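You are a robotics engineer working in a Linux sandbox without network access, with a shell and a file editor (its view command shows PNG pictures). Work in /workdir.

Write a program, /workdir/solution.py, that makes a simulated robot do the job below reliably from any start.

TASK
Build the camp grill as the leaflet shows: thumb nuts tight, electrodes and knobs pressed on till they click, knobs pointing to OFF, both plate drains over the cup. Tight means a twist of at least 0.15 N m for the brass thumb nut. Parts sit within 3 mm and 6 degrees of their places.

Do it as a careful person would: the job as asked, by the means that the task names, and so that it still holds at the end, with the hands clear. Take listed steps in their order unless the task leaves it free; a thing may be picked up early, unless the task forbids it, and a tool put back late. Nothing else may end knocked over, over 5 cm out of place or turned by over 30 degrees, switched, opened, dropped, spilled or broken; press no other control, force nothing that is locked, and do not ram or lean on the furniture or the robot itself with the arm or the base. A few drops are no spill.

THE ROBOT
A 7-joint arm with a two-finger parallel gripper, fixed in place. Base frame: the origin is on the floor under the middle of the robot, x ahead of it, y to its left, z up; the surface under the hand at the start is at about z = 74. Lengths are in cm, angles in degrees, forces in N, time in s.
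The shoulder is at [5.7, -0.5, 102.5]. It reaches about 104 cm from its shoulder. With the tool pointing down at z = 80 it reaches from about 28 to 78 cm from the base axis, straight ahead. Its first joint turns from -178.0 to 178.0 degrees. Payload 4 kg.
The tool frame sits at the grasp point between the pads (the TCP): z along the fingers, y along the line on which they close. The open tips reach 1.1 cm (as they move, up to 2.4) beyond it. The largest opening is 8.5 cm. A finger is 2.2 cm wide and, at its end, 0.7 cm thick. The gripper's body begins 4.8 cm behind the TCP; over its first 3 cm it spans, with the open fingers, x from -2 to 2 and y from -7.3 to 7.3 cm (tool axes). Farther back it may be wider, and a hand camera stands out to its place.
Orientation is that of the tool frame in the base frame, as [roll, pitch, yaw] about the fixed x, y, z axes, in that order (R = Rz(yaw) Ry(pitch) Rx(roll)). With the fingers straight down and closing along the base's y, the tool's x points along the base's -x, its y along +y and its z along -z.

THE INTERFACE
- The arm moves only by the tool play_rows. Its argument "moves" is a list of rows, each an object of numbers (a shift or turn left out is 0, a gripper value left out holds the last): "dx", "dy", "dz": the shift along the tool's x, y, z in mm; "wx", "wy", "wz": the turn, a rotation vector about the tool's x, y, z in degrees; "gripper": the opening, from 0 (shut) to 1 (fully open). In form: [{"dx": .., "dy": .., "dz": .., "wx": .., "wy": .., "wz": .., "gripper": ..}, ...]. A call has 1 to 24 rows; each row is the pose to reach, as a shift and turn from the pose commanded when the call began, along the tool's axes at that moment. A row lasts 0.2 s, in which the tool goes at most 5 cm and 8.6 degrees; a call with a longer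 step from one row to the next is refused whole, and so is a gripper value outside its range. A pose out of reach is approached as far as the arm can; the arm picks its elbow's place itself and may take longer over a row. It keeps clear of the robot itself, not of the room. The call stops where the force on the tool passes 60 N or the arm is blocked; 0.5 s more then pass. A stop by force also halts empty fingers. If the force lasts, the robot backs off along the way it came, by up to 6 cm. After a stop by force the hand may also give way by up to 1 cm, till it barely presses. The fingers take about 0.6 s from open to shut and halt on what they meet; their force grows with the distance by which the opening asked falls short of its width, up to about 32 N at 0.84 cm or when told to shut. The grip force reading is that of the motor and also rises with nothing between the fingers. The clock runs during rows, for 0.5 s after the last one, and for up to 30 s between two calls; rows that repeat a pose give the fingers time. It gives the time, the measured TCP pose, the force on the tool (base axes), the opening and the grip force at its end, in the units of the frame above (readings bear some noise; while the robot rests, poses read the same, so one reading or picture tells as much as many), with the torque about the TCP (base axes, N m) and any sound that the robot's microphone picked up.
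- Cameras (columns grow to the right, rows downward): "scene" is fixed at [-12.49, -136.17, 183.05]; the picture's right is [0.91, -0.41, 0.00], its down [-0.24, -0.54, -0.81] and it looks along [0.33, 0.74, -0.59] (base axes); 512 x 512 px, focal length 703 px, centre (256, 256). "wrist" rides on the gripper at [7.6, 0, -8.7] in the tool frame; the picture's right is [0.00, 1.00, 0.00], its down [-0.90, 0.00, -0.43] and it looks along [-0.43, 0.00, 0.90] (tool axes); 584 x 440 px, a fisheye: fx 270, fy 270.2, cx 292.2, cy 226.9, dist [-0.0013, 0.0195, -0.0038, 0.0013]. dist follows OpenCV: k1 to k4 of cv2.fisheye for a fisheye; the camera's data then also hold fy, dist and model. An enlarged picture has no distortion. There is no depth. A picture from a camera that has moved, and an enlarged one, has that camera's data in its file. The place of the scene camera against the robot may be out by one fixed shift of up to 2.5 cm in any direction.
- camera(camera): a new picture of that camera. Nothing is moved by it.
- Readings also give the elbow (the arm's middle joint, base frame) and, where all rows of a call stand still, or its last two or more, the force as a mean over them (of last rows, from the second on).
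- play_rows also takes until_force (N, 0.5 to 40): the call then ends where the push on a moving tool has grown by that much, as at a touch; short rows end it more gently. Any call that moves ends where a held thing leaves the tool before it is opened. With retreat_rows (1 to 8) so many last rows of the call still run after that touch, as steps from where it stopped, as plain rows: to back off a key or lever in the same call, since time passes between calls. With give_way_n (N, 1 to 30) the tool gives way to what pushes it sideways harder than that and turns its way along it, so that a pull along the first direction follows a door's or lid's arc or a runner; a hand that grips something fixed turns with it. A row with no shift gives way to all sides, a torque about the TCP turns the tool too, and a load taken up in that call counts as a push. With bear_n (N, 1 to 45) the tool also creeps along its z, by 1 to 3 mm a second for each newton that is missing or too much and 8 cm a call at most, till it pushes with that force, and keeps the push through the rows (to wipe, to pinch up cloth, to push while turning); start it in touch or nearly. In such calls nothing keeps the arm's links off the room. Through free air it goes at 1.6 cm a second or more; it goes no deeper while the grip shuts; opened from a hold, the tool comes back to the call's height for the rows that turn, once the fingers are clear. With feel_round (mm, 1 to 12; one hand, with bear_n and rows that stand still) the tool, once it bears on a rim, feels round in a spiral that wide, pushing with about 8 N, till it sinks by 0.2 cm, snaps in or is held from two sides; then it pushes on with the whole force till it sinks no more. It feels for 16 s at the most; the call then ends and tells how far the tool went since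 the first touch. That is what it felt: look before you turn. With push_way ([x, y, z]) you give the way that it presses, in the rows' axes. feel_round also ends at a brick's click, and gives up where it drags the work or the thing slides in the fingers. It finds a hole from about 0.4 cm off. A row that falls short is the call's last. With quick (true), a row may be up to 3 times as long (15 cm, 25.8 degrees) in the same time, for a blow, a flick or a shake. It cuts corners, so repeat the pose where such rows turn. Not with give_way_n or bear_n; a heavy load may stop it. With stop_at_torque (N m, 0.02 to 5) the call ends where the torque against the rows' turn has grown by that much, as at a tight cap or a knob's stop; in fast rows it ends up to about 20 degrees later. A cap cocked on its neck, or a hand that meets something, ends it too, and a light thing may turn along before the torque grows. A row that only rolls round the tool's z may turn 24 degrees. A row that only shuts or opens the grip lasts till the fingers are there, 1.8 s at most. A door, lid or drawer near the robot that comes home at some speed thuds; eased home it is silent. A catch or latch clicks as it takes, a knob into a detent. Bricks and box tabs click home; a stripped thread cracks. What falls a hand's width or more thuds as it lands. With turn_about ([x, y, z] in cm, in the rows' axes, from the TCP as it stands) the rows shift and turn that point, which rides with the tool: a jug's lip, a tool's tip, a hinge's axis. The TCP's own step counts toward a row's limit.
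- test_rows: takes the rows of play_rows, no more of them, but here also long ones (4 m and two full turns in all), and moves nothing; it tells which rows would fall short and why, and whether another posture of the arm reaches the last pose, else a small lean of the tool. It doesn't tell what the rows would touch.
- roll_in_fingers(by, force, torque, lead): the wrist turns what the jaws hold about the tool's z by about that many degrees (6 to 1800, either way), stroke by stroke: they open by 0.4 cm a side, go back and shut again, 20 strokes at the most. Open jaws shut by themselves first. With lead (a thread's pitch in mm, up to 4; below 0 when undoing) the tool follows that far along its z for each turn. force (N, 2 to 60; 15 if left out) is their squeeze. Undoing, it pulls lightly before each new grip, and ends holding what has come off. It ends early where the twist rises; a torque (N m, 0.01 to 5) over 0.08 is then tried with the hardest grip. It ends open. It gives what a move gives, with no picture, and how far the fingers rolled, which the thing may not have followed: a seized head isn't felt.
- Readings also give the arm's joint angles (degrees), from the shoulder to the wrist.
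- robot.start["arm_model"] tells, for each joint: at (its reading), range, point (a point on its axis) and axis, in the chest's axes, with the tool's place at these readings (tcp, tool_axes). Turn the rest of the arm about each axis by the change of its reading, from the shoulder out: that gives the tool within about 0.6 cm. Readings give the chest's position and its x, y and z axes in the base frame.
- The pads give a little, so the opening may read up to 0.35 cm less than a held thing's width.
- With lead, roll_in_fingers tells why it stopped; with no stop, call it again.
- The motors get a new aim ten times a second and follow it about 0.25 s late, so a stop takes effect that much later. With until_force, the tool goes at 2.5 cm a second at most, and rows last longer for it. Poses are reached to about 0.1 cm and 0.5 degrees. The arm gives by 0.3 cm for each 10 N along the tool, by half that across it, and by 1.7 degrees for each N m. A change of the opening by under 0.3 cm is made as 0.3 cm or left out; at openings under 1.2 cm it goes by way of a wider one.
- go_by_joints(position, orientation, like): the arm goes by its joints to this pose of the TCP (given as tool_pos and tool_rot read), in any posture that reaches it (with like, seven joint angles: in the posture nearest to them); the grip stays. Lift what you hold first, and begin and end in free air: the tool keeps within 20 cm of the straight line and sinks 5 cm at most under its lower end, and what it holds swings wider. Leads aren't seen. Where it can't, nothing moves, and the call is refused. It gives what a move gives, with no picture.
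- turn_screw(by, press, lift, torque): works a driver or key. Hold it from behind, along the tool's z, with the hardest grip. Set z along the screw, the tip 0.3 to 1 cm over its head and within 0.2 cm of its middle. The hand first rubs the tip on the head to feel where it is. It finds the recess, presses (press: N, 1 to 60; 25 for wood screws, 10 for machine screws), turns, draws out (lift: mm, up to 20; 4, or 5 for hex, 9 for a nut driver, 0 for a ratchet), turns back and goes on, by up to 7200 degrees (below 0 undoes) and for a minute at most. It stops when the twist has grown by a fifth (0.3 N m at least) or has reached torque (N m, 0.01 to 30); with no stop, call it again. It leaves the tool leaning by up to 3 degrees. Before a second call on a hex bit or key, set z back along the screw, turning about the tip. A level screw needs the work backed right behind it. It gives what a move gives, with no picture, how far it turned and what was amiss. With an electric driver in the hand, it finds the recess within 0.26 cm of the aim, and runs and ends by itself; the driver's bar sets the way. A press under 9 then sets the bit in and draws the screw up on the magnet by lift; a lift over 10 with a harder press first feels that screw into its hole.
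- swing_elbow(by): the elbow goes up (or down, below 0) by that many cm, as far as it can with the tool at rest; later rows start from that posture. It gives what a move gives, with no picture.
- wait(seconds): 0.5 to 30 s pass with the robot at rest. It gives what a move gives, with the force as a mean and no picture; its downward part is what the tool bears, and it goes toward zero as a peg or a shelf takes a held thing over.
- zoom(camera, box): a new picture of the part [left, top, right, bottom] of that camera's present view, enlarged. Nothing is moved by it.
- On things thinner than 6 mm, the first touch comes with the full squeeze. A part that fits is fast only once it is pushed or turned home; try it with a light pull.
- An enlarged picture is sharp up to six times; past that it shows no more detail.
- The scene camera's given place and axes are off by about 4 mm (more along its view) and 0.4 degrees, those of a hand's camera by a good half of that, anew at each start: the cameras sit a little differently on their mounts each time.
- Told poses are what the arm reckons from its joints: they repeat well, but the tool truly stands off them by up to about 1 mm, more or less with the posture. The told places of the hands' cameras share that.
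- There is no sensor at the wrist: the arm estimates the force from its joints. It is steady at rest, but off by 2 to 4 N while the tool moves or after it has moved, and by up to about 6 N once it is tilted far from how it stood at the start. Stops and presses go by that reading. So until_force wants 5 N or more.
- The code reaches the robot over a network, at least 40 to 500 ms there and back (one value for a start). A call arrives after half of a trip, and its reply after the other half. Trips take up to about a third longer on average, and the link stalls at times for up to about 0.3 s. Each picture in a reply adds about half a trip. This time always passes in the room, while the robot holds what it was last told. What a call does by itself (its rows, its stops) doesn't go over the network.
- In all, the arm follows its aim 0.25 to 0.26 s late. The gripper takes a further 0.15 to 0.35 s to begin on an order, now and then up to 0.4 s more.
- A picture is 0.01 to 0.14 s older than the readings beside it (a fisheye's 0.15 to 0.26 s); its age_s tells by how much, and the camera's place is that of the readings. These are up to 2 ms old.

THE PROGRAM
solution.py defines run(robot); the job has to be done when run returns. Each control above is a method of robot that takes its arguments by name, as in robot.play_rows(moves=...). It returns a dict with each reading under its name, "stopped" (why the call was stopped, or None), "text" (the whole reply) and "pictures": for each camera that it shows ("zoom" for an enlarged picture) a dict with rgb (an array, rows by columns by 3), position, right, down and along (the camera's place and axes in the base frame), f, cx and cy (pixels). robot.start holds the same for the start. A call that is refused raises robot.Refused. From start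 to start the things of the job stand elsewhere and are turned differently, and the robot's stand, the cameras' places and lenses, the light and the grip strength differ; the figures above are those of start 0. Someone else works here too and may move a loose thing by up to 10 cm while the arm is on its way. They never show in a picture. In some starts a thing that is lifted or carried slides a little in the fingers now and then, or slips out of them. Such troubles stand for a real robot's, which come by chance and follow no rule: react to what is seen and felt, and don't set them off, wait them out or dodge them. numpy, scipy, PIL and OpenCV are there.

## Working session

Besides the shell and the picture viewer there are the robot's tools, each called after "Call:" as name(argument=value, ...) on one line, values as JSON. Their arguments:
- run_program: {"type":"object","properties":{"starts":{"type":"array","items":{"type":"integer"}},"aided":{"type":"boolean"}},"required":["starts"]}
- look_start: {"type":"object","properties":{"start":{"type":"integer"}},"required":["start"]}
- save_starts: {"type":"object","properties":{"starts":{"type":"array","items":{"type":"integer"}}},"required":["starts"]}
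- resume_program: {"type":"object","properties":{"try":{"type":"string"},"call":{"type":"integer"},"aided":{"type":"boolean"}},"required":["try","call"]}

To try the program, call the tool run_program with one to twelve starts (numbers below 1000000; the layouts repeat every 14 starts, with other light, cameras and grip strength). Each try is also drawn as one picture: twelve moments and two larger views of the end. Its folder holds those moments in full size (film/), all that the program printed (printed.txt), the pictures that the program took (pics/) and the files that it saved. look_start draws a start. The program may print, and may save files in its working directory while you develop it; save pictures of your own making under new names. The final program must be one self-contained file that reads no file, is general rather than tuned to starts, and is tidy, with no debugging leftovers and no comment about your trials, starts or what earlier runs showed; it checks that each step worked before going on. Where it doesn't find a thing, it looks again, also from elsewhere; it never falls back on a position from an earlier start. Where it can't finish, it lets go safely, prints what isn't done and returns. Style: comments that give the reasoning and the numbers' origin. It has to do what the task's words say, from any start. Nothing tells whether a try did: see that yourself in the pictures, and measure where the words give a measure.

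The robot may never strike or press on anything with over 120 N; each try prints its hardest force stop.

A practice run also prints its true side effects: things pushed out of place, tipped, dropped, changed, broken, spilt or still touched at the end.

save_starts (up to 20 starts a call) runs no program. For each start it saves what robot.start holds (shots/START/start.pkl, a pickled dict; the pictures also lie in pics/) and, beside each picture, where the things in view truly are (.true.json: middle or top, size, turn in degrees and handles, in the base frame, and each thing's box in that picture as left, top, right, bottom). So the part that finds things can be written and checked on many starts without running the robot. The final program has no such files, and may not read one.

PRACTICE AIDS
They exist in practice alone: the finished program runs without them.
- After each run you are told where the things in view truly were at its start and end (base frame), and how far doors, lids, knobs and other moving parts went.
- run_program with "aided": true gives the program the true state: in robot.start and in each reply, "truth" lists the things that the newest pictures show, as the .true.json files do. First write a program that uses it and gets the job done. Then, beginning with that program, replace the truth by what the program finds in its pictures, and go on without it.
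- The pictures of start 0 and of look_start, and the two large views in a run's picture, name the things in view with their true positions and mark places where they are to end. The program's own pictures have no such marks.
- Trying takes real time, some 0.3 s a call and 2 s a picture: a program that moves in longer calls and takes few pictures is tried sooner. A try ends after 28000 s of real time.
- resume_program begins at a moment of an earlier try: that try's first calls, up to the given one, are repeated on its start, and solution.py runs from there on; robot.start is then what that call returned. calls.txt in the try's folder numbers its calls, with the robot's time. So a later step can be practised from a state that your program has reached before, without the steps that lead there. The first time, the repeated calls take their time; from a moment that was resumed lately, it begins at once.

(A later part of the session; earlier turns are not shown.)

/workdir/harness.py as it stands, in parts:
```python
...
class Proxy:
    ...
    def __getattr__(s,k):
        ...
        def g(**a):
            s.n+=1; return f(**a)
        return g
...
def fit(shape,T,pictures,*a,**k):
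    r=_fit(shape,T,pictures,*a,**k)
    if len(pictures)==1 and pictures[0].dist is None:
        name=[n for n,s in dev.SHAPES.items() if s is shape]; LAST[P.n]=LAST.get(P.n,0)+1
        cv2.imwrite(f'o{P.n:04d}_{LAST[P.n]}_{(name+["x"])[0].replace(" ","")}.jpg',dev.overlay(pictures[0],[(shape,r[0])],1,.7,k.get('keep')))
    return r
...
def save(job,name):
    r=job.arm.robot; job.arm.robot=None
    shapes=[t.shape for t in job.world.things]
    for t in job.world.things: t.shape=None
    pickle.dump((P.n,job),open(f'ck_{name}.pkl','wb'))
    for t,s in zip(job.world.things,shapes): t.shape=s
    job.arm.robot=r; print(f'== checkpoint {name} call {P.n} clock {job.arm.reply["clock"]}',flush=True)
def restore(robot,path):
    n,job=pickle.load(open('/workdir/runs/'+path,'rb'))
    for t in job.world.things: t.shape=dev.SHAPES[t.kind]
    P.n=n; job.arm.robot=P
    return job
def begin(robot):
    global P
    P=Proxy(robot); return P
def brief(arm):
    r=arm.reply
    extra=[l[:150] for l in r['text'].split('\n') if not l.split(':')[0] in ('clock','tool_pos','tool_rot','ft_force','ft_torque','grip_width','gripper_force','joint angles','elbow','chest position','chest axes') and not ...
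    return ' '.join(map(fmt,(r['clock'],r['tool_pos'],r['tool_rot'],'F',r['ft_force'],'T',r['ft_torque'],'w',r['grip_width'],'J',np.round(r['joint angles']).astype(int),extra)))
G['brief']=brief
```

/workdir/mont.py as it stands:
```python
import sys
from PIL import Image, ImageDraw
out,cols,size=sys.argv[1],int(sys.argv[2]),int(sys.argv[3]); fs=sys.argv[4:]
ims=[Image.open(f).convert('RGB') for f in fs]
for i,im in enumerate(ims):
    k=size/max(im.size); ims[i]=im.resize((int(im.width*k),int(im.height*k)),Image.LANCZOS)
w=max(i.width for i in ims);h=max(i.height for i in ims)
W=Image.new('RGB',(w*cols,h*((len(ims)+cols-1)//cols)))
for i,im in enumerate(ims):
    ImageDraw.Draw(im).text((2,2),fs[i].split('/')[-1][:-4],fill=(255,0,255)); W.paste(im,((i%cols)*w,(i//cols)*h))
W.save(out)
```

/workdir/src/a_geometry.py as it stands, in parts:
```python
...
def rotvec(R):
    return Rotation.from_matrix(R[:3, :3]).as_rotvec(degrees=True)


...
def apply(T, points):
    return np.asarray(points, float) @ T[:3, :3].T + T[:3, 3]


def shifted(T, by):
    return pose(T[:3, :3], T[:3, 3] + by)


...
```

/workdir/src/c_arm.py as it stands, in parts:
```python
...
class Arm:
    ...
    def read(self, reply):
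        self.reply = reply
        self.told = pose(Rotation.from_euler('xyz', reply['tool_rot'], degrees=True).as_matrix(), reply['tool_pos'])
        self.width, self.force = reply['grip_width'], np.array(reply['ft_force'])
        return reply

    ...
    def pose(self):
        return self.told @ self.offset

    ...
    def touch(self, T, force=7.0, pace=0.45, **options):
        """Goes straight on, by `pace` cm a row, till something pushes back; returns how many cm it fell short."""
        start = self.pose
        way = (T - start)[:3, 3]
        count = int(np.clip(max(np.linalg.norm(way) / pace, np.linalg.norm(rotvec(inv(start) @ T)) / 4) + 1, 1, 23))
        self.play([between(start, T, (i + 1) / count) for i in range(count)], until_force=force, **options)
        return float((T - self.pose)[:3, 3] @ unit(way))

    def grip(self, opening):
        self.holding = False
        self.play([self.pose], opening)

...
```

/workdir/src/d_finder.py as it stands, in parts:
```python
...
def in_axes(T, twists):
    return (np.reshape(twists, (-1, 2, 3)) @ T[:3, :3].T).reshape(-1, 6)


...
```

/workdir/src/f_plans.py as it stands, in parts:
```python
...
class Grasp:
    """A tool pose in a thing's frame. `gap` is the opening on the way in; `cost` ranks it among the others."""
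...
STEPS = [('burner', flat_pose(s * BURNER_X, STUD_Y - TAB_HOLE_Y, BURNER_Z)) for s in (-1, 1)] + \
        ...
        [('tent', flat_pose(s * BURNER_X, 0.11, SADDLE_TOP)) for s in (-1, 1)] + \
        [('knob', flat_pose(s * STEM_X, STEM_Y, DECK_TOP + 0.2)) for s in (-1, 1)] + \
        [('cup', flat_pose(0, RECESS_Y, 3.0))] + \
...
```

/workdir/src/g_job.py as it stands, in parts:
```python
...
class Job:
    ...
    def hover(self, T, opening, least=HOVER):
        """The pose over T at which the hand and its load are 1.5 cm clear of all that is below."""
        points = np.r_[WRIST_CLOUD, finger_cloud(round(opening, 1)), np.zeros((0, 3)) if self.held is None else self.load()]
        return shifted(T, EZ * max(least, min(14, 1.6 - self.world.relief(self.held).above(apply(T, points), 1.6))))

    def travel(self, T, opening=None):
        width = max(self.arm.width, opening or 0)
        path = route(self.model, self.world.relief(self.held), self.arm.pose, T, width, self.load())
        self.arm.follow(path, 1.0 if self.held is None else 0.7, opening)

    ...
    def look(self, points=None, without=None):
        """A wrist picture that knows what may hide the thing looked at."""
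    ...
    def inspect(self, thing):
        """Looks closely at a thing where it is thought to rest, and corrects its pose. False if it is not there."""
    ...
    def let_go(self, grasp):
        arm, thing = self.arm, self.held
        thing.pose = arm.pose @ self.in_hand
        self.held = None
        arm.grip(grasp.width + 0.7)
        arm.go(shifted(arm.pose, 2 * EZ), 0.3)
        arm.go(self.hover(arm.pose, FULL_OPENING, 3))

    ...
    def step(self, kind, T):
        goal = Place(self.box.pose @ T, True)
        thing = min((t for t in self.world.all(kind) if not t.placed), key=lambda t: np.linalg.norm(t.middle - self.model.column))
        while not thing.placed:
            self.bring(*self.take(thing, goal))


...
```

View /workdir/pics/m1.png

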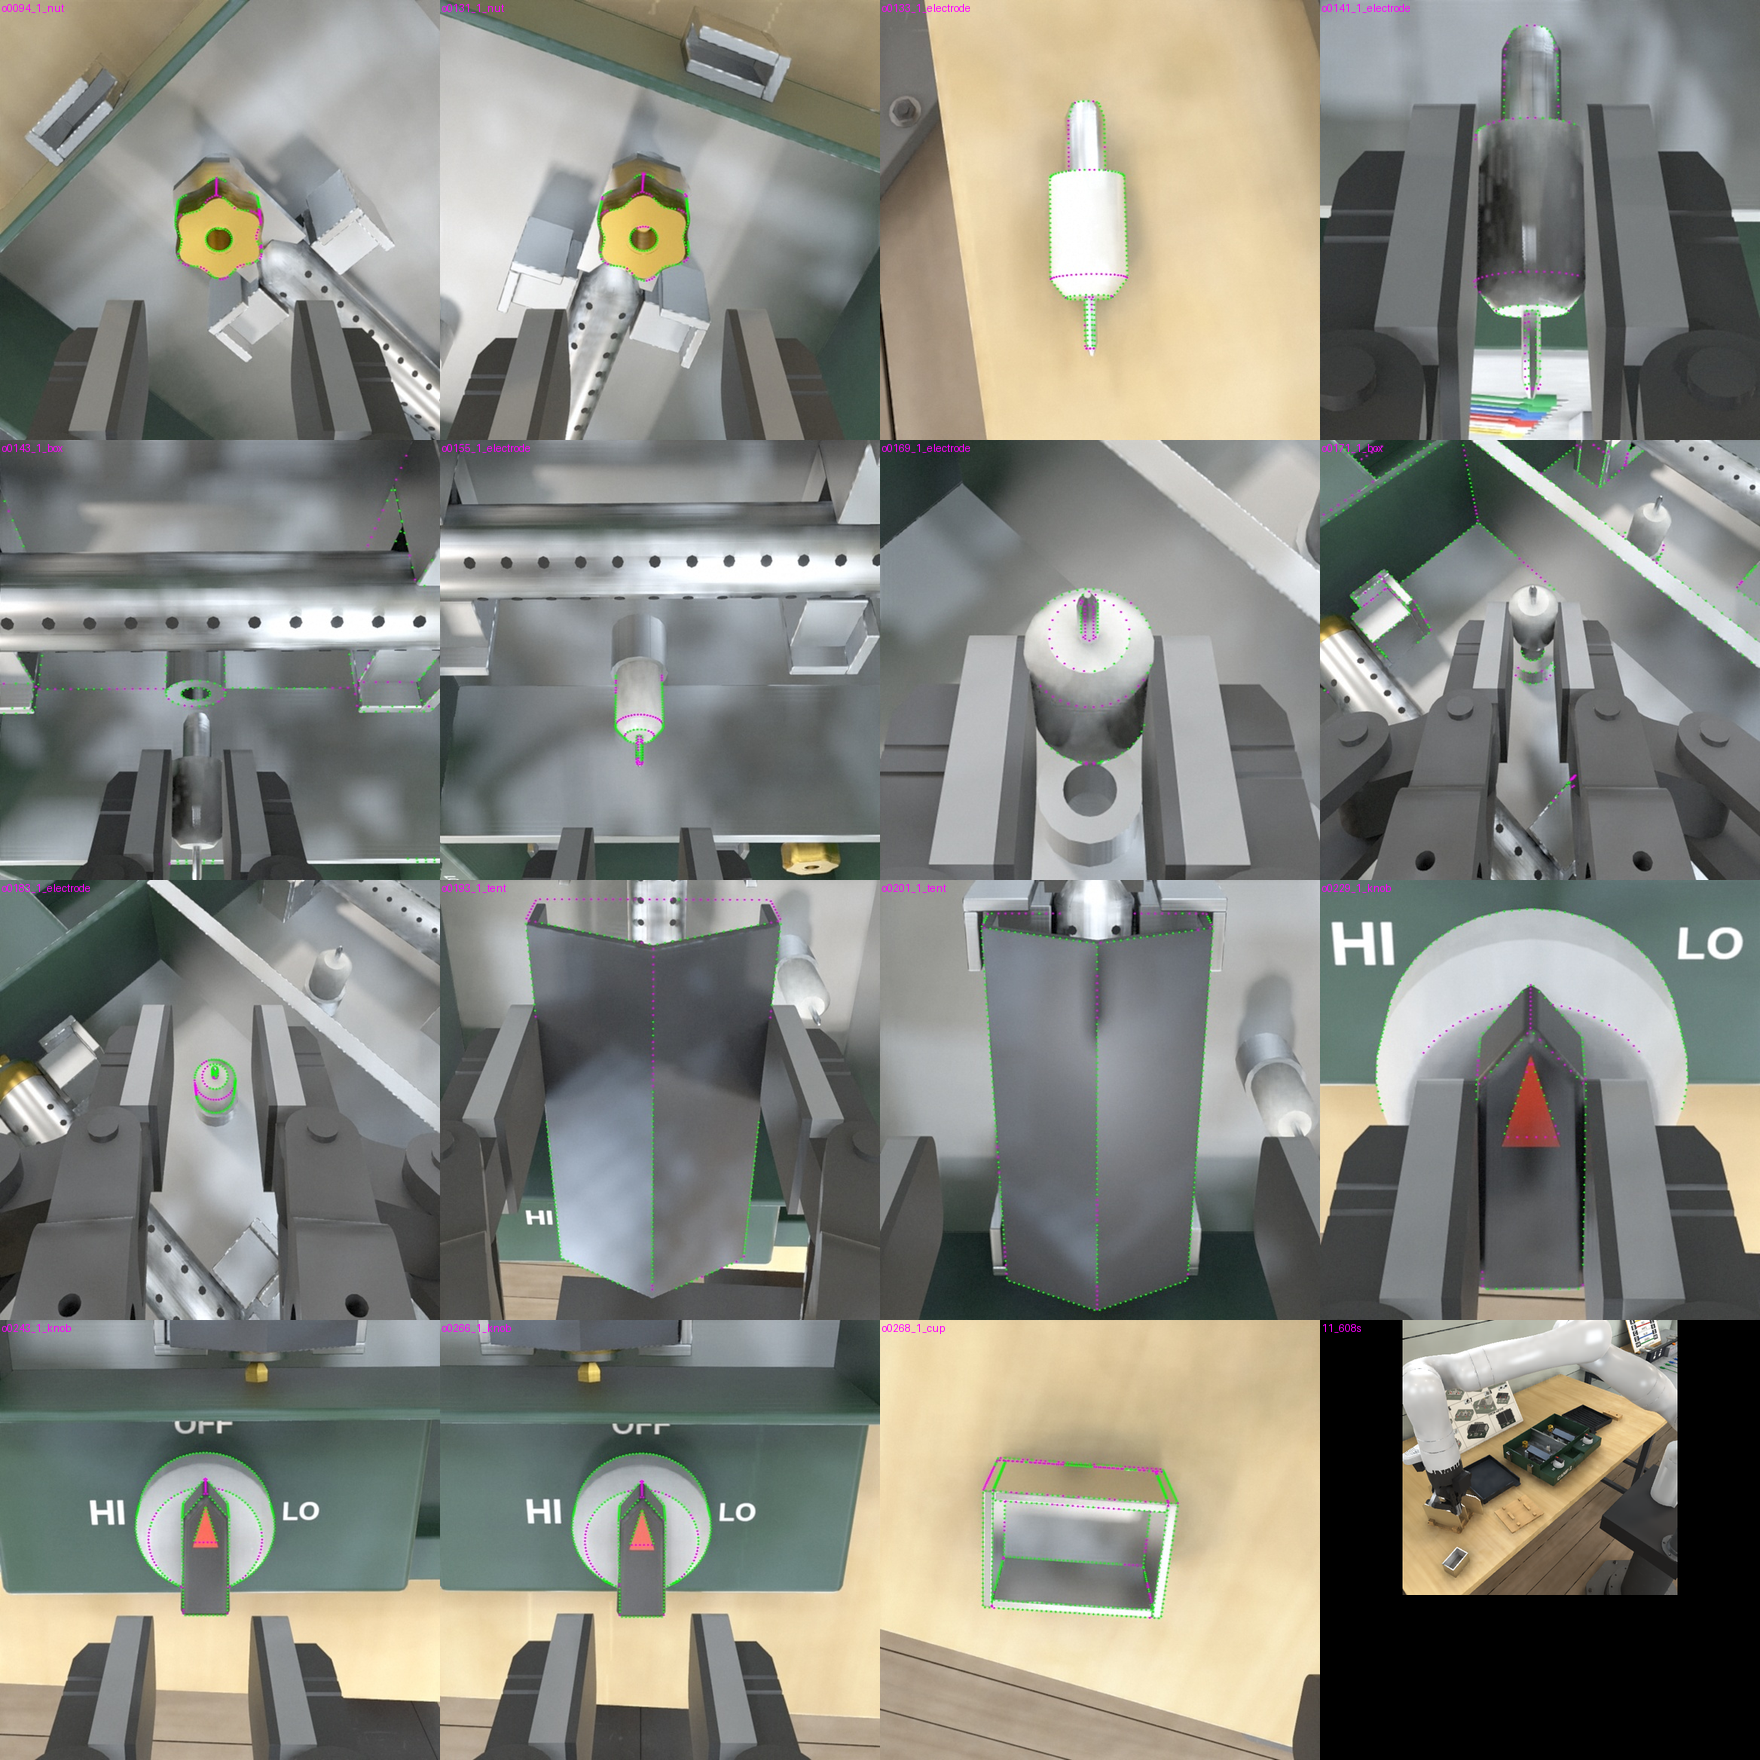

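```bash
cd /workdir
python - <<'E'
s=open('/workdir/harness.py').read()
s=s.replace("""            s.n+=1; return f(**a)""","""            s.n+=1; r=f(**a)
            if k not in('zoom','camera'): open('replies.txt','a').write(f"[{s.n}] {k} {len(a.get('moves',()))} { {x:y for x,y in a.items() if x!='moves'} } {line(r)}\\n")
            return r""")
s=s.replace("def brief(arm):\n    r=arm.reply\n","def brief(arm): return line(arm.reply)\ndef line(r):\n")
s=s.replace("extra=[l[:150] for l in r['text'].split('\\n')","extra=[l[:110].replace('the force on the tool changed by as much as was asked; the commanded pose now lies on the row','F') for l in r['text'].split('\\n')")
s=s.replace("'chest position','chest axes')","'chest position','chest axes','mean force')")
open('/workdir/harness.py','w').write(s)
s=open('/workdir/src/f_plans.py').read()
s=s.replace("DECK_TOP + 0.2","DECK_TOP + 0.53")
open('/workdir/src/f_plans.py','w').write(s)
E
cat > solution.py <<'E'
import sys; sys.path.insert(0,'/workdir')
import harness as H
from dev import *
log=H.log; brief=H.brief
def run(robot):
    H.begin(robot); job=H.restore(robot,'016_start2/ck_9.pkl'); job.arm.read(robot.start)
    for i in range(10,16):
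        for k in range(3):
            try:
                job.step(*STEPS[i]); H.save(job,i); break
            except Dropped:
                log('DROP',brief(job.arm)); job.held=None; job.arm.look()
E
```

```text
(no output)
```

Call:
resume_program(try="016_start2", call=266)

```text
start 2: the program ran to its end; ended at 782 s after 113 calls; force stops 0; side effects: none; picture: runs/017_start2/film.png
truly, at the start (base frame, cm): green fire box middle [48.1, 9.2, 77.7], turned -87.0 degrees; burner tube middle [32.4, 37.8, 75.5], turned 172.0 degrees; heat tent middle [33.8, -17.6, 75.1], turned -120.0 degrees; flat cooking plate middle [53.7, 36.7, 75.3], turned -93.0 degrees; burner tube middle [37.4, 37.1, 75.5], turned 172.0 degrees; heat tent middle [36.6, -30.8, 75.1], turned -179.0 degrees; ribbed cooking plate middle [52.7, -20.1, 75.3], turned -94.0 degrees; side wind guard middle [47.5, 57.6, 78.6], turned 25.0 degrees; side wind guard middle [49.0, 54.5, 78.6], turned 25.0 degrees; back wind guard middle [50.5, 51.3, 78.6], turned 25.0 degrees; drip cup middle [34.0, 62.1, 75.8], turned 105.0 degrees; brass thumb nut middle [74.5, -16.5, 75.0], turned -91.0 degrees; spark electrode middle [77.7, -11.1, 74.6], turned 10.0 degrees; grey gas knob middle [56.5, -35.8, 75.4], turned -132.0 degrees; brass thumb nut middle [66.0, -38.3, 75.0], turned -32.0 degrees; spark electrode middle [29.4, -33.1, 74.6], turned 81.0 degrees
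truly, at the end (base frame, cm): green fire box middle [47.9, 9.0, 77.7], turned -88.0 degrees; heat tent middle [33.8, -17.6, 75.1], turned -120.0 degrees; flat cooking plate middle [49.4, 17.3, 82.5], turned -87.0 degrees; burner tube middle [49.8, 1.4, 78.0], turned -87.0 degrees; heat tent middle [36.6, -30.8, 75.1], turned -179.0 degrees; ribbed cooking plate middle [52.8, -23.5, 75.9], turned -92.0 degrees; side wind guard middle [51.1, -6.9, 82.0], turned 3.0 degrees; side wind guard middle [50.5, 25.2, 81.1], turned 2.0 degrees; back wind guard middle [60.2, 9.4, 81.1], turned 99.0 degrees; drip cup middle [38.9, 8.6, 79.8], turned 93.0 degrees; spark electrode middle [77.7, -11.1, 74.6], turned 10.0 degrees; grey gas knob middle [56.5, -35.8, 75.4], turned -132.0 degrees; brass thumb nut middle [55.7, 1.6, 79.3], turned -7.0 degrees; spark electrode middle [29.4, -33.1, 74.6], turned 81.0 degrees; grey gas knob middle [43.2, -45.5, 75.4], turned 10.0 degrees; electrode block middle [46.9, -33.1, 74.9], turned -86.0 degrees
-> (10.39 55.19 86.24 0.00 0.00 83.14)
[329] inspect back guard (0.14 0.60) 0.90
[332] short -0.05 (0.06 -0.05 -0.05) (0.60 2.00 0.20)
[333] width 0.31 18.20 (1.40 0.90 0.50)
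[336] in hand (-0.15 0.02 -0.00) (-0.02 -0.08 -0.03) 0.86 (0.22 0.29 0.98 0.85 0.57 0.15)
[338] sight (0.27 0.02 0.00) 0.01 0.04 (0.09 1.00 1.00 0.82)
[339] aim (-0.02 0.10 3.00) (0.03 -0.12 -0.12) (1.10 2.20 -1.20)
[340] mate (0.01 -0.00 2.51) 716.40 (60.49 10.07 88.97) (-179.90 -0.40 93.40) F (2.60 2.90 -1.90) T (-0.49 0.41 0.06) w 0.28 J (-12 49 -45 75 34 70 59) (stopped in row 5: the force on the tool changed by as much as was asked; the commanded pose now lies on the ro)
[344] check back guard (0.27 0.02 -0.09) (-7.51 -2.83 -1.55) 0.26 (0.09 0.53 0.89 0.55 0.10 0.05)
== checkpoint 13 call 344 clock 721.3
[344] take side guard 0 (52.65 67.80 83.54 0.46 -0.23 -28.05) -> (30.13 50.59 86.24 0.00 0.00 -26.59)
[346] inspect side guard (0.72 1.17) 0.72
[349] short 0.08 (0.03 0.01 0.08) (1.80 2.00 -0.30)
[350] width 0.31 18.20 (2.30 1.10 -0.50)
[353] in hand (0.10 -0.03 0.02) (0.68 0.72 -0.22) 0.68 (0.41 0.40 0.85 0.37 0.40 0.39)
[355] sight (0.04 -0.23 -0.00) -0.18 0.65 (0.46 0.05 0.99 0.60)
[356] aim (0.02 0.05 3.00) (-0.21 -0.03 -0.22) (1.00 3.20 -2.50)
[357] mate (0.04 0.05 2.75) 744.10 (49.72 25.23 89.23) (179.20 0.20 2.90) F (2.20 1.70 -1.90) T (-0.26 0.29 0.17) w 0.28 J (15 38 -26 86 18 60 -42) (stopped in row 4: the force on the tool changed by as much as was asked; the commanded pose now lies on the ro)
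[361] check side guard (0.02 -0.07 0.07) (-0.33 -0.81 -0.94) 0.60 (0.68 0.05 0.93 0.05 0.68 0.04)
== checkpoint 14 call 361 clock 749.0
[361] take side guard 1 (54.66 69.81 83.71 -1.77 -16.18 -29.67) -> (-8.69 44.73 86.44 3.18 -14.66 12.22)
[363] inspect side guard (0.90 0.38) 0.70
[366] short -0.04 (-0.00 0.05 -0.04) (0.00 1.60 0.20)
[367] width 0.28 18.70 (-0.20 2.10 -0.50)
[371] in hand (-0.01 -0.03 -0.01) (0.04 0.01 -0.24) 0.64 (0.82 0.31 0.96 0.88 0.91 0.41)
[373] sight (0.02 -0.32 0.00) -0.04 0.43 (0.97 0.09 0.99 0.88)
[374] aim (-0.05 0.02 3.04) (0.36 0.11 0.05) (1.60 2.20 -0.70)
[375] mate (0.05 0.02 0.73) 777.00 (50.21 -7.06 87.37) (-179.60 -14.90 3.00) F (0.10 2.30 0.80) T (-0.23 0.07 -0.16) w 0.31 J (-30 26 -24 116 15 27 0) (stopped in row 12: the force on the tool changed by as much as was asked; the commanded pose now lies on the r)
[379] check side guard (-0.01 0.09 0.11) (-0.27 -0.55 -0.49) 0.81 (0.66 0.05 0.85 0.06 0.86 0.03)
== checkpoint 15 call 379 clock 781.9
```

```bash
cd /workdir && cut -c1-200 runs/017_start2/printed.txt | head -40; head -12 runs/017_start2/replies.txt | cut -c1-220;  ls runs/017_start2/*.jpg | xargs -n1 basename | tr '\n' ' '; python mont.py pics/m1.png 5 380 runs/017_start2/o0*.jpg
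```

```text
[266] take cup 0 (65.57 68.05 78.30 0.00 0.00 -46.52) -> (14.43 34.86 81.30 0.00 0.00 -10.90)
[268] inspect cup (0.14 3.85) 0.61
[271] short -0.04 (0.02 -0.02 -0.04) (0.60 2.10 -1.20)
[272] width 5.60 22.80 (0.60 2.60 -1.40)
[276] in hand (-0.03 0.01 0.04) (-0.13 -0.58 0.33) 0.69 (0.03 0.07 0.08 0.14 0.03 0.13)
[278] sight (-0.14 -0.13 -0.01) 0.03 0.44 (0.13 0.08 0.86 0.75)
[279] aim (-0.24 0.05 2.51) (-0.02 -0.02 0.10) (-8.40 4.40 12.40)
[280] mate (-0.19 -0.04 -0.07) 619.10 (39.40 8.55 81.49) (-179.90 -0.20 3.40) F (0.20 3.10 0.40) T (-0.49 0.10 0.16) w 5.63 J (-6 30 -27 123 26 32 -37) (stopped in row 11: the force on the tool change
[284] check cup (-0.22 -0.37 0.82) (-4.05 2.67 -2.35) 0.47 (0.23 0.15 0.17 0.40 0.27 0.17)
== checkpoint 10 call 284 clock 623.9
[284] take flat plate 0 (42.07 65.62 77.54 0.00 0.00 -44.70) -> (29.14 50.14 84.24 0.00 0.00 -25.61)
[286] inspect flat plate (0.11 0.08) 0.75
[289] short -0.07 (-0.05 0.05 -0.07) (0.90 1.50 1.10)
[290] width 0.39 19.90 (0.30 1.00 1.50)
[293] in hand (-0.20 0.12 0.19) (2.11 1.63 -0.04) 0.46 (0.07 0.17 0.68 0.11 0.08 0.14)
[295] sight (-0.33 -0.02 0.06) -0.11 0.41 (0.49 0.68 0.85 0.94)
[296] aim (-0.02 0.03 1.15) (0.01 0.07 0.15) (3.70 2.40 -3.80)
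[297] mate (0.02 0.06 0.76) 645.80 (49.70 24.69 85.46) (177.80 1.50 3.40) F (3.40 2.60 -3.10) T (-0.16 0.40 0.02) w 0.48 J (14 42 -27 88 22 58 -44) (stopped in row 4: the force on the tool changed by 
[301] check flat plate (-0.27 0.21 0.25) (-0.09 2.11 -0.14) 0.67 (0.04 0.04 0.11 0.09 0.04 0.02)
== checkpoint 11 call 301 clock 650.5
[301] take ribbed plate 0 (-30.42 54.32 77.54 0.00 0.00 26.27) -> (-7.10 46.00 84.24 0.00 0.00 10.64)
[303] inspect ribbed plate (0.02 0.38) 0.59
[306] short 0.09 (0.05 0.07 0.09) (0.40 2.80 2.50)
[307] width 0.39 19.70 (1.80 3.10 1.50)
[309] DROP 666.60 (53.39 -22.12 89.01) (-179.90 -0.20 -2.00) F (1.20 2.50 -1.80) T (-0.44 0.15 0.02) w 0.00 J (-41 40 -28 83 20 61 8) (stopped in row 6: the held thing left the tool; the commanded pos
[310] take ribbed plate 0 (-30.41 54.34 77.54 0.00 0.00 26.63) -> (-7.10 46.00 84.24 0.00 0.00 10.64)
[312] inspect ribbed plate (0.24 1.99) 0.36
[315] short 1.03 (0.08 0.04 1.03) (0.50 3.50 1.50)
[316] width 0.00 18.30 (0.60 2.90 0.50)
[319] in hand (-0.42 -0.01 0.11) (-0.84 1.37 1.03) 0.20 (0.09 0.37 0.65 0.11 0.09 0.22)
[321] sight (-0.05 -0.00 0.01) 0.02 0.04 (0.84 1.00 0.96 0.99)
[322] aim (-0.02 -0.09 1.11) (-0.06 0.03 0.31) (1.60 2.30 1.30)
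[323] mate (0.04 0.02 -0.25) 686.90 (52.07 -5.64 84.32) (-179.10 1.40 4.40) F (2.70 2.20 0.90) T (-0.42 0.38 0.16) w 0.00 J (-24 38 -26 97 20 51 -6) ()
[327] check ribbed plate (-0.21 0.06 0.31) (0.98 5.14 -1.05) 0.22 (0.06 0.10 0.17 0.14 0.07 0.04)
== checkpoint 12 call 327 clock 691.6
[327] take back guard 0 (49.18 68.15 83.53 -2.60 1.12 -23.67) -> (10.39 55.19 86.24 0.00 0.00 83.14)
[329] inspect back guard (0.14 0.60) 0.90
[332] short -0.05 (0.06 -0.05 -0.05) (0.60 2.00 0.20)
[333] width 0.31 18.20 (1.40 0.90 0.50)
[336] in hand (-0.15 0.02 -0.00) (-0.02 -0.08 -0.03) 0.86 (0.22 0.29 0.98 0.85 0.57 0.15)
[267] play_rows 17 {} 595.50 (33.88 61.97 85.40) (179.70 -0.20 19.30) F (1.40 2.20 0.80) T (-0.39 0.24 0.16) w 8.51 J (58 65 -29 38 27 82 -56) ()
[269] play_rows 3 {} 597.40 (34.09 62.13 85.35) (180.00 -0.10 15.40) F (2.20 1.70 0.10) T (-0.26 0.40 0.10) w 7.25 J (58 65 -29 37 26 82 -60) ()
[270] play_rows 4 {} 599.00 (34.09 62.06 81.04) (-180.00 -0.10 14.90) F (0.40 1.50 -1.00) T (-0.24 0.09 0.17) w 7.25 J (58 67 -28 41 26 76 -61) ()
[271] play_rows 6 {'until_force': 7.0} 600.90 (34.11 62.10 78.48) (180.00 0.00 15.40) F (0.60 2.10 -1.20) T (-0.35 0.14 0.12) w 7.25 J (58 69 -27 42 26 73 -61) ()
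[272] play_rows 1 {} 602.90 (34.02 62.18 78.54) (-179.80 0.10 15.40) F (0.60 2.60 -1.40) T (-0.54 0.09 0.09) w 5.60 J (57 68 -27 42 26 73 -61) ()
[273] play_rows 5 {} 604.70 (34.16 62.06 81.55) (180.00 0.20 15.00) F (0.40 1.90 -0.40) T (-0.36 -0.01 0.04) w 5.60 J (58 67 -27 40 26 77 -60) ()
[274] play_rows 14 {} 608.30 (44.96 37.55 90.66) (-179.80 0.00 10.20) F (1.80 4.10 -1.70) T (-0.68 0.30 0.19) w 5.60 J (27 42 -32 78 22 66 -50) ()
[275] play_rows 14 {} 611.90 (39.69 8.80 87.80) (179.70 0.00 3.70) F (2.20 3.30 -0.60) T (-0.47 0.34 0.17) w 5.60 J (-10 23 -32 118 18 44 -30) ()
[277] play_rows 4 {} 614.00 (39.60 8.70 85.23) (-180.00 -0.60 3.70) F (-5.80 1.90 14.60) T (-0.49 0.02 0.14) w 5.60 J (-10 26 -32 121 22 38 -33) ()
[279] play_rows 4 {} 616.20 (39.35 8.64 84.07) (-179.90 -0.60 4.00) F (-8.40 4.40 12.40) T (-0.51 -0.03 0.06) w 5.60 J (-9 27 -30 122 23 36 -34) ()
[280] play_rows 15 {'until_force': 6} 619.10 (39.40 8.55 81.49) (-179.90 -0.20 3.40) F (0.20 3.10 0.40) T (-0.49 0.10 0.16) w 5.63 J (-6 30 -27 123 26 32 -37) (stopped in row 11: the force on the tool changed by as much 
[281] play_rows 1 {} 620.50 (39.40 8.54 81.49) (-179.90 -0.20 3.40) F (0.80 2.50 -0.20) T (-0.48 0.08 0.18) w 6.36 J (-6 30 -27 123 26 32 -37) ()
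o0268_1_cup.jpg o0276_1_cup.jpg o0278_1_box.jpg o0284_1_cup.jpg o0286_1_flatplate.jpg o0293_1_flatplate.jpg o0295_1_box.jpg o0301_1_flatplate.jpg o0303_1_ribbedplate.jpg o0312_1_ribbedplate.jpg o0319_1_ribbedplate.jpg o0321_1_box.jpg o0327_1_ribbedplate.jpg o0329_1_backguard.jpg o0336_1_backguard.jpg o0338_1_box.jpg o0344_1_backguard.jpg o0346_1_sideguard.jpg o0353_1_sideguard.jpg o0355_1_box.jpg o0361_1_sideguard.jpg o0363_1_sideguard.jpg o0371_1_sideguard.jpg o0373_1_box.jpg o0379_1_sideguard.jpg 
```

View /workdir/runs/017_start2/film.png

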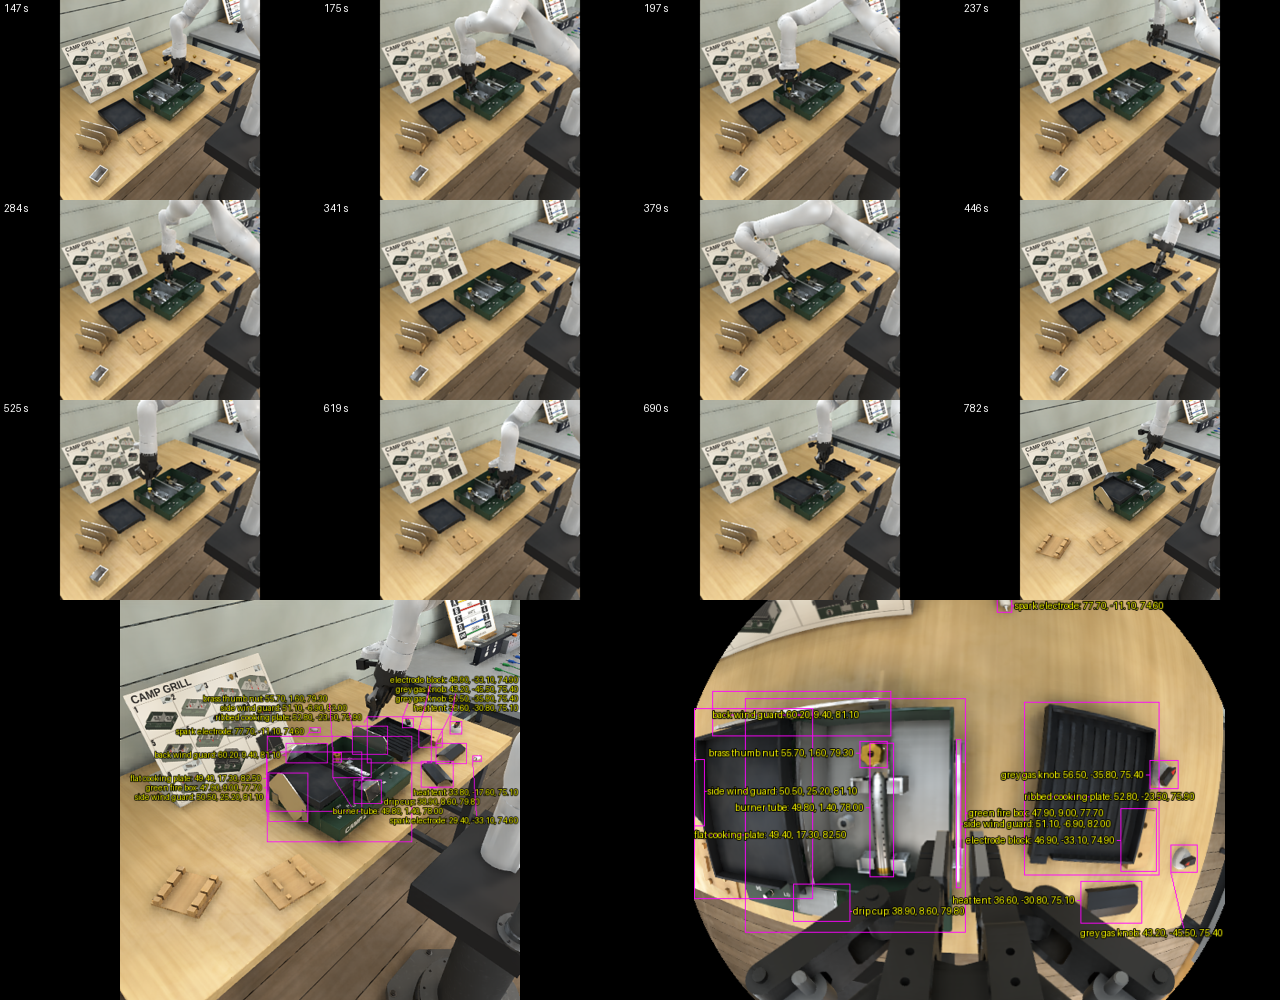

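View /workdir/pics/m1.png

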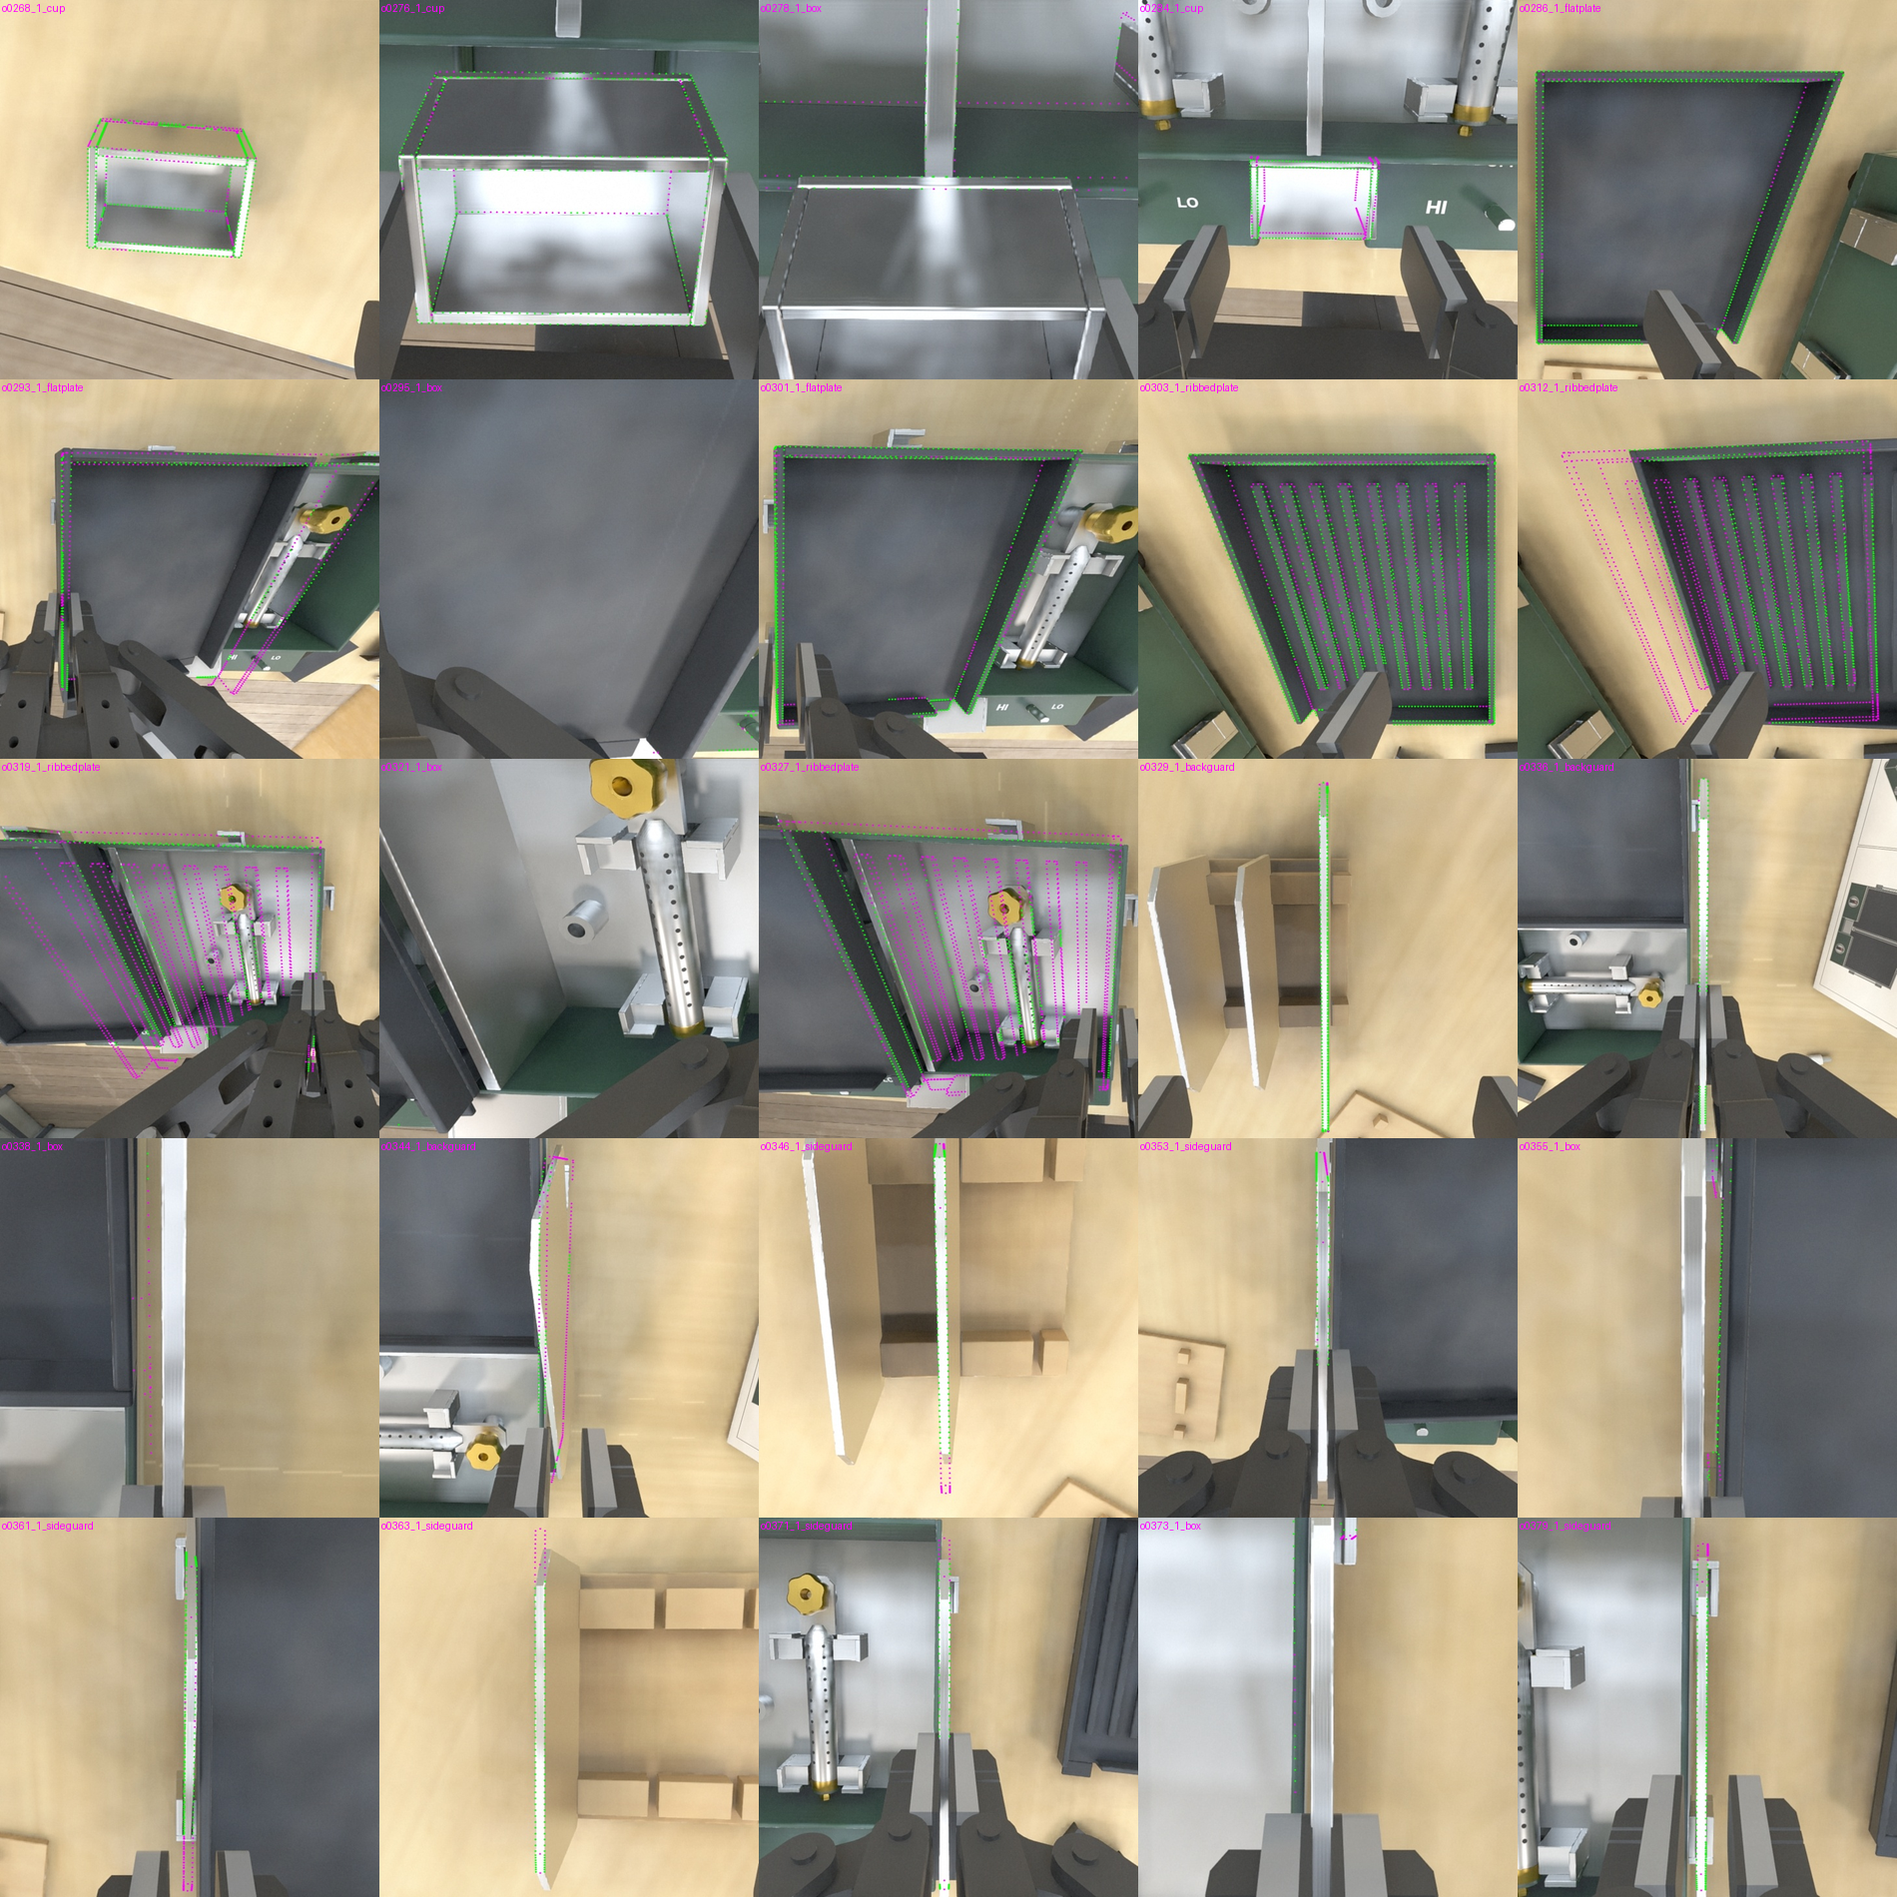

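```bash
cd /workdir
cat > solution.py <<'E'
import sys; sys.path.insert(0,'/workdir')
import harness as H
from dev import *
import dev
log=H.log; brief=H.brief
def sag(job,thing,tag):
    arm=job.arm
    T = arm.pose @ job.in_hand
    picture = job.look(apply(T, thing.shape.corners), thing)
    T, shown, left = dev.fit(thing.shape, T, [picture], in_axes(arm.pose, np.diag([0.2, 0.1, 0.2, 7,3,0.5])), apply(arm.pose, (0, 0, tip(arm.holding) - 0.7)))
    job.in_hand=inv(arm.pose)@T
    ch=job.in_hand@job.g.pose
    log(tag,apply(ch,(0,0,1.7))-(0,0,1.7),rotvec(ch),shown,brief(arm))
def run(robot):
    H.begin(robot); job=H.restore(robot,'012_start2/ck_survey.pkl'); arm=job.arm; arm.read(robot.start)
    for kind,s in (('flat plate',1),('ribbed plate',-1)):
      thing=job.world.all(kind)[0]
      for low in (1.12,):
        g=job.g=Grasp((-s*7.38,0.6,2),90,0,0.35,low,1.7)
        job.travel(job.hover(thing.pose@g.pose,FULL_OPENING),FULL_OPENING); job.inspect(thing)
        T=thing.pose@g.pose
        arm.go(shifted(T, EZ * 2.5),opening=1.7); arm.grip(1.7)
        log('short',arm.touch(shifted(T,-.3*EZ),5,.25)-.3,brief(arm))
        arm.go(shifted(arm.pose,0.1*EZ)); T=arm.pose
        arm.grip(0); log('grip',brief(arm))
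        arm.holding,job.held,job.in_hand=0.35,thing,inv(T)@thing.pose
        for h in (0.7,1.5,2.5,4):
            arm.go(shifted(T,h*EZ),0.2); sag(job,thing,f'h{h}')
        arm.read(arm.robot.wait(seconds=10)); sag(job,thing,'wait')
        arm.go(shifted(T,8*EZ),0.4); sag(job,thing,'h8')
        arm.go(shifted(T,8*EZ+5*EX),0.4); arm.go(shifted(T,8*EZ),0.4); sag(job,thing,'moved')
        arm.go(shifted(T,3*EZ),0.3);arm.go(shifted(T,0.1*EZ),0.1); sag(job,thing,'down')
        job.let_go(g); job.inspect(thing)
E
```

```text
(no output)
```

Call:
resume_program(try="012_start2", call=28)

```text
start 2: the program crashed; ended at 151 s after 53 calls; force stops 0; side effects: cg plate ribbed is still touched; picture: runs/018_start2/film.png
truly, at the start (base frame, cm): green fire box middle [48.1, 9.2, 77.7], turned -87.0 degrees; burner tube middle [32.4, 37.8, 75.5], turned 172.0 degrees; heat tent middle [33.8, -17.6, 75.1], turned -120.0 degrees; flat cooking plate middle [53.7, 36.7, 75.3], turned -93.0 degrees; burner tube middle [37.4, 37.1, 75.5], turned 172.0 degrees; heat tent middle [36.6, -30.8, 75.1], turned -179.0 degrees; ribbed cooking plate middle [52.7, -20.1, 75.3], turned -94.0 degrees; side wind guard middle [47.5, 57.6, 78.6], turned 25.0 degrees; side wind guard middle [49.0, 54.5, 78.6], turned 25.0 degrees; back wind guard middle [50.5, 51.3, 78.6], turned 25.0 degrees; drip cup middle [34.0, 62.1, 75.8], turned 105.0 degrees; brass thumb nut middle [74.5, -16.5, 75.0], turned -91.0 degrees; spark electrode middle [77.7, -11.1, 74.6], turned 10.0 degrees; grey gas knob middle [56.5, -35.8, 75.4], turned -132.0 degrees; brass thumb nut middle [66.0, -38.3, 75.0], turned -32.0 degrees; spark electrode middle [29.4, -33.1, 74.6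], turned 81.0 degrees
truly, at the end (base frame, cm): green fire box middle [48.1, 9.2, 77.7], turned -87.0 degrees; burner tube middle [32.4, 37.8, 75.5], turned 172.0 degrees; heat tent middle [33.8, -17.6, 75.1], turned -120.0 degrees; flat cooking plate middle [53.7, 36.8, 75.3], turned -93.0 degrees; burner tube middle [37.4, 37.1, 75.5], turned 172.0 degrees; heat tent middle [36.6, -30.8, 75.1], turned -179.0 degrees; ribbed cooking plate middle [52.6, -20.4, 76.6], turned -94.0 degrees; side wind guard middle [47.5, 57.6, 78.6], turned 25.0 degrees; side wind guard middle [49.0, 54.5, 78.6], turned 25.0 degrees; back wind guard middle [50.5, 51.3, 78.6], turned 25.0 degrees; drip cup middle [34.0, 62.1, 75.8], turned 105.0 degrees; brass thumb nut middle [74.5, -16.5, 75.0], turned -91.0 degrees; spark electrode middle [77.7, -11.1, 74.6], turned 10.0 degrees; grey gas knob middle [56.5, -35.8, 75.4], turned -132.0 degrees; brass thumb nut middle [66.0, -38.3, 75.0], turned -32.0 degrees; spark electrode middle [29.4, -33.1, 74.6], turned 81.0 degrees
-27.62 77.72) (-179.90 0.00 -3.90) F (2.10 2.30 0.60) T (-0.40 0.24 0.01) w 1.68 J (-28 48 6 85 -6 47 31) (stopped in row 12: the force on the tool changed by as much as was asked; the commanded pose now lies on the r)
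[65] grip 121.00 (52.89 -27.51 77.85) (-179.90 -0.10 -3.90) F (1.70 2.30 0.50) T (-0.39 0.38 -0.05) w 0.39 J (-27 48 6 85 -6 47 31) ()
[67] h0.7 (-0.11 -0.04 0.22) (-2.19 0.03 -0.17) 0.61 122.50 (52.93 -27.57 78.39) (179.80 0.20 -3.80) F (1.50 2.20 -4.50) T (-0.45 0.23 0.09) w 0.39 J (-27 48 6 85 -6 48 31) ()
[69] h1.5 (-0.08 0.02 0.21) (-7.44 0.02 -0.23) 0.62 124.70 (52.84 -27.58 79.50) (-179.60 -0.10 -3.90) F (1.70 1.00 -4.30) T (-0.32 0.44 0.07) w 0.53 J (-28 47 6 84 -6 49 31) ()
[71] h2.5 (-0.09 0.03 0.19) (-10.56 0.09 -0.27) 0.63 127.10 (52.94 -27.49 80.33) (-179.90 -0.10 -3.50) F (1.20 1.70 -4.20) T (-0.63 0.14 0.07) w 0.56 J (-27 46 6 84 -6 50 31) ()
[73] h4 (-0.12 0.08 0.17) (-17.05 0.06 -0.11) 0.66 129.40 (52.93 -27.52 81.89) (-179.90 -0.10 -3.80) F (1.70 1.50 -5.90) T (-0.51 0.37 0.09) w 0.67 J (-27 45 6 84 -5 52 31) ()
[75] wait (-0.11 0.09 0.16) (-17.10 0.12 -0.13) 0.67 140.80 (52.92 -27.50 81.88) (-179.80 -0.10 -3.80) F (2.00 1.60 -6.00) T (-0.54 0.38 0.09) w 0.67 J (-27 45 6 84 -5 52 31) ()
[77] h8 (-0.15 0.09 -0.15) (-26.15 -0.36 -0.40) 0.37 143.30 (52.87 -27.51 85.84) (-179.90 0.00 -3.90) F (-0.10 2.60 -6.50) T (-0.61 0.03 0.09) w 0.87 J (-27 42 6 82 -5 57 30) ()
[80] moved (-0.09 0.16 0.31) (-31.96 0.03 -0.20) 0.64 147.80 (52.89 -27.50 85.85) (180.00 0.00 -3.90) F (1.20 2.10 -3.90) T (-0.65 0.15 0.10) w 0.87 J (-27 42 6 82 -5 57 30) ()
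Traceback (most recent call last):
  File "solution.py", line 32, in run
    arm.go(shifted(T,3*EZ),0.3);arm.go(shifted(T,0.1*EZ),0.1); sag(job,thing,'down')
    ~~~~~~^^^^^^^^^^^^^^^^^^^^^
  File "/workdir/src/c_arm.py", line 117, in go
    self.follow([between(self.pose, T, t) for t in np.linspace(0, 1, 25)], speed, opening)
    ~~~~~~~~~~~^^^^^^^^^^^^^^^^^^^^^^^^^^^^^^^^^^^^^^^^^^^^^^^^^^^^^^^^^^^^^^^^^^^^^^^^^^^
  File "/workdir/src/c_arm.py", line 112, in follow
    reply = self.play(poses + poses[-1:] * int(end == rows[-1]), opening)
  File "/workdir/src/c_arm.py", line 98, in play
    raise Dropped('it slipped out of the fingers')
dev.Dropped: it slipped out of the fingers
```

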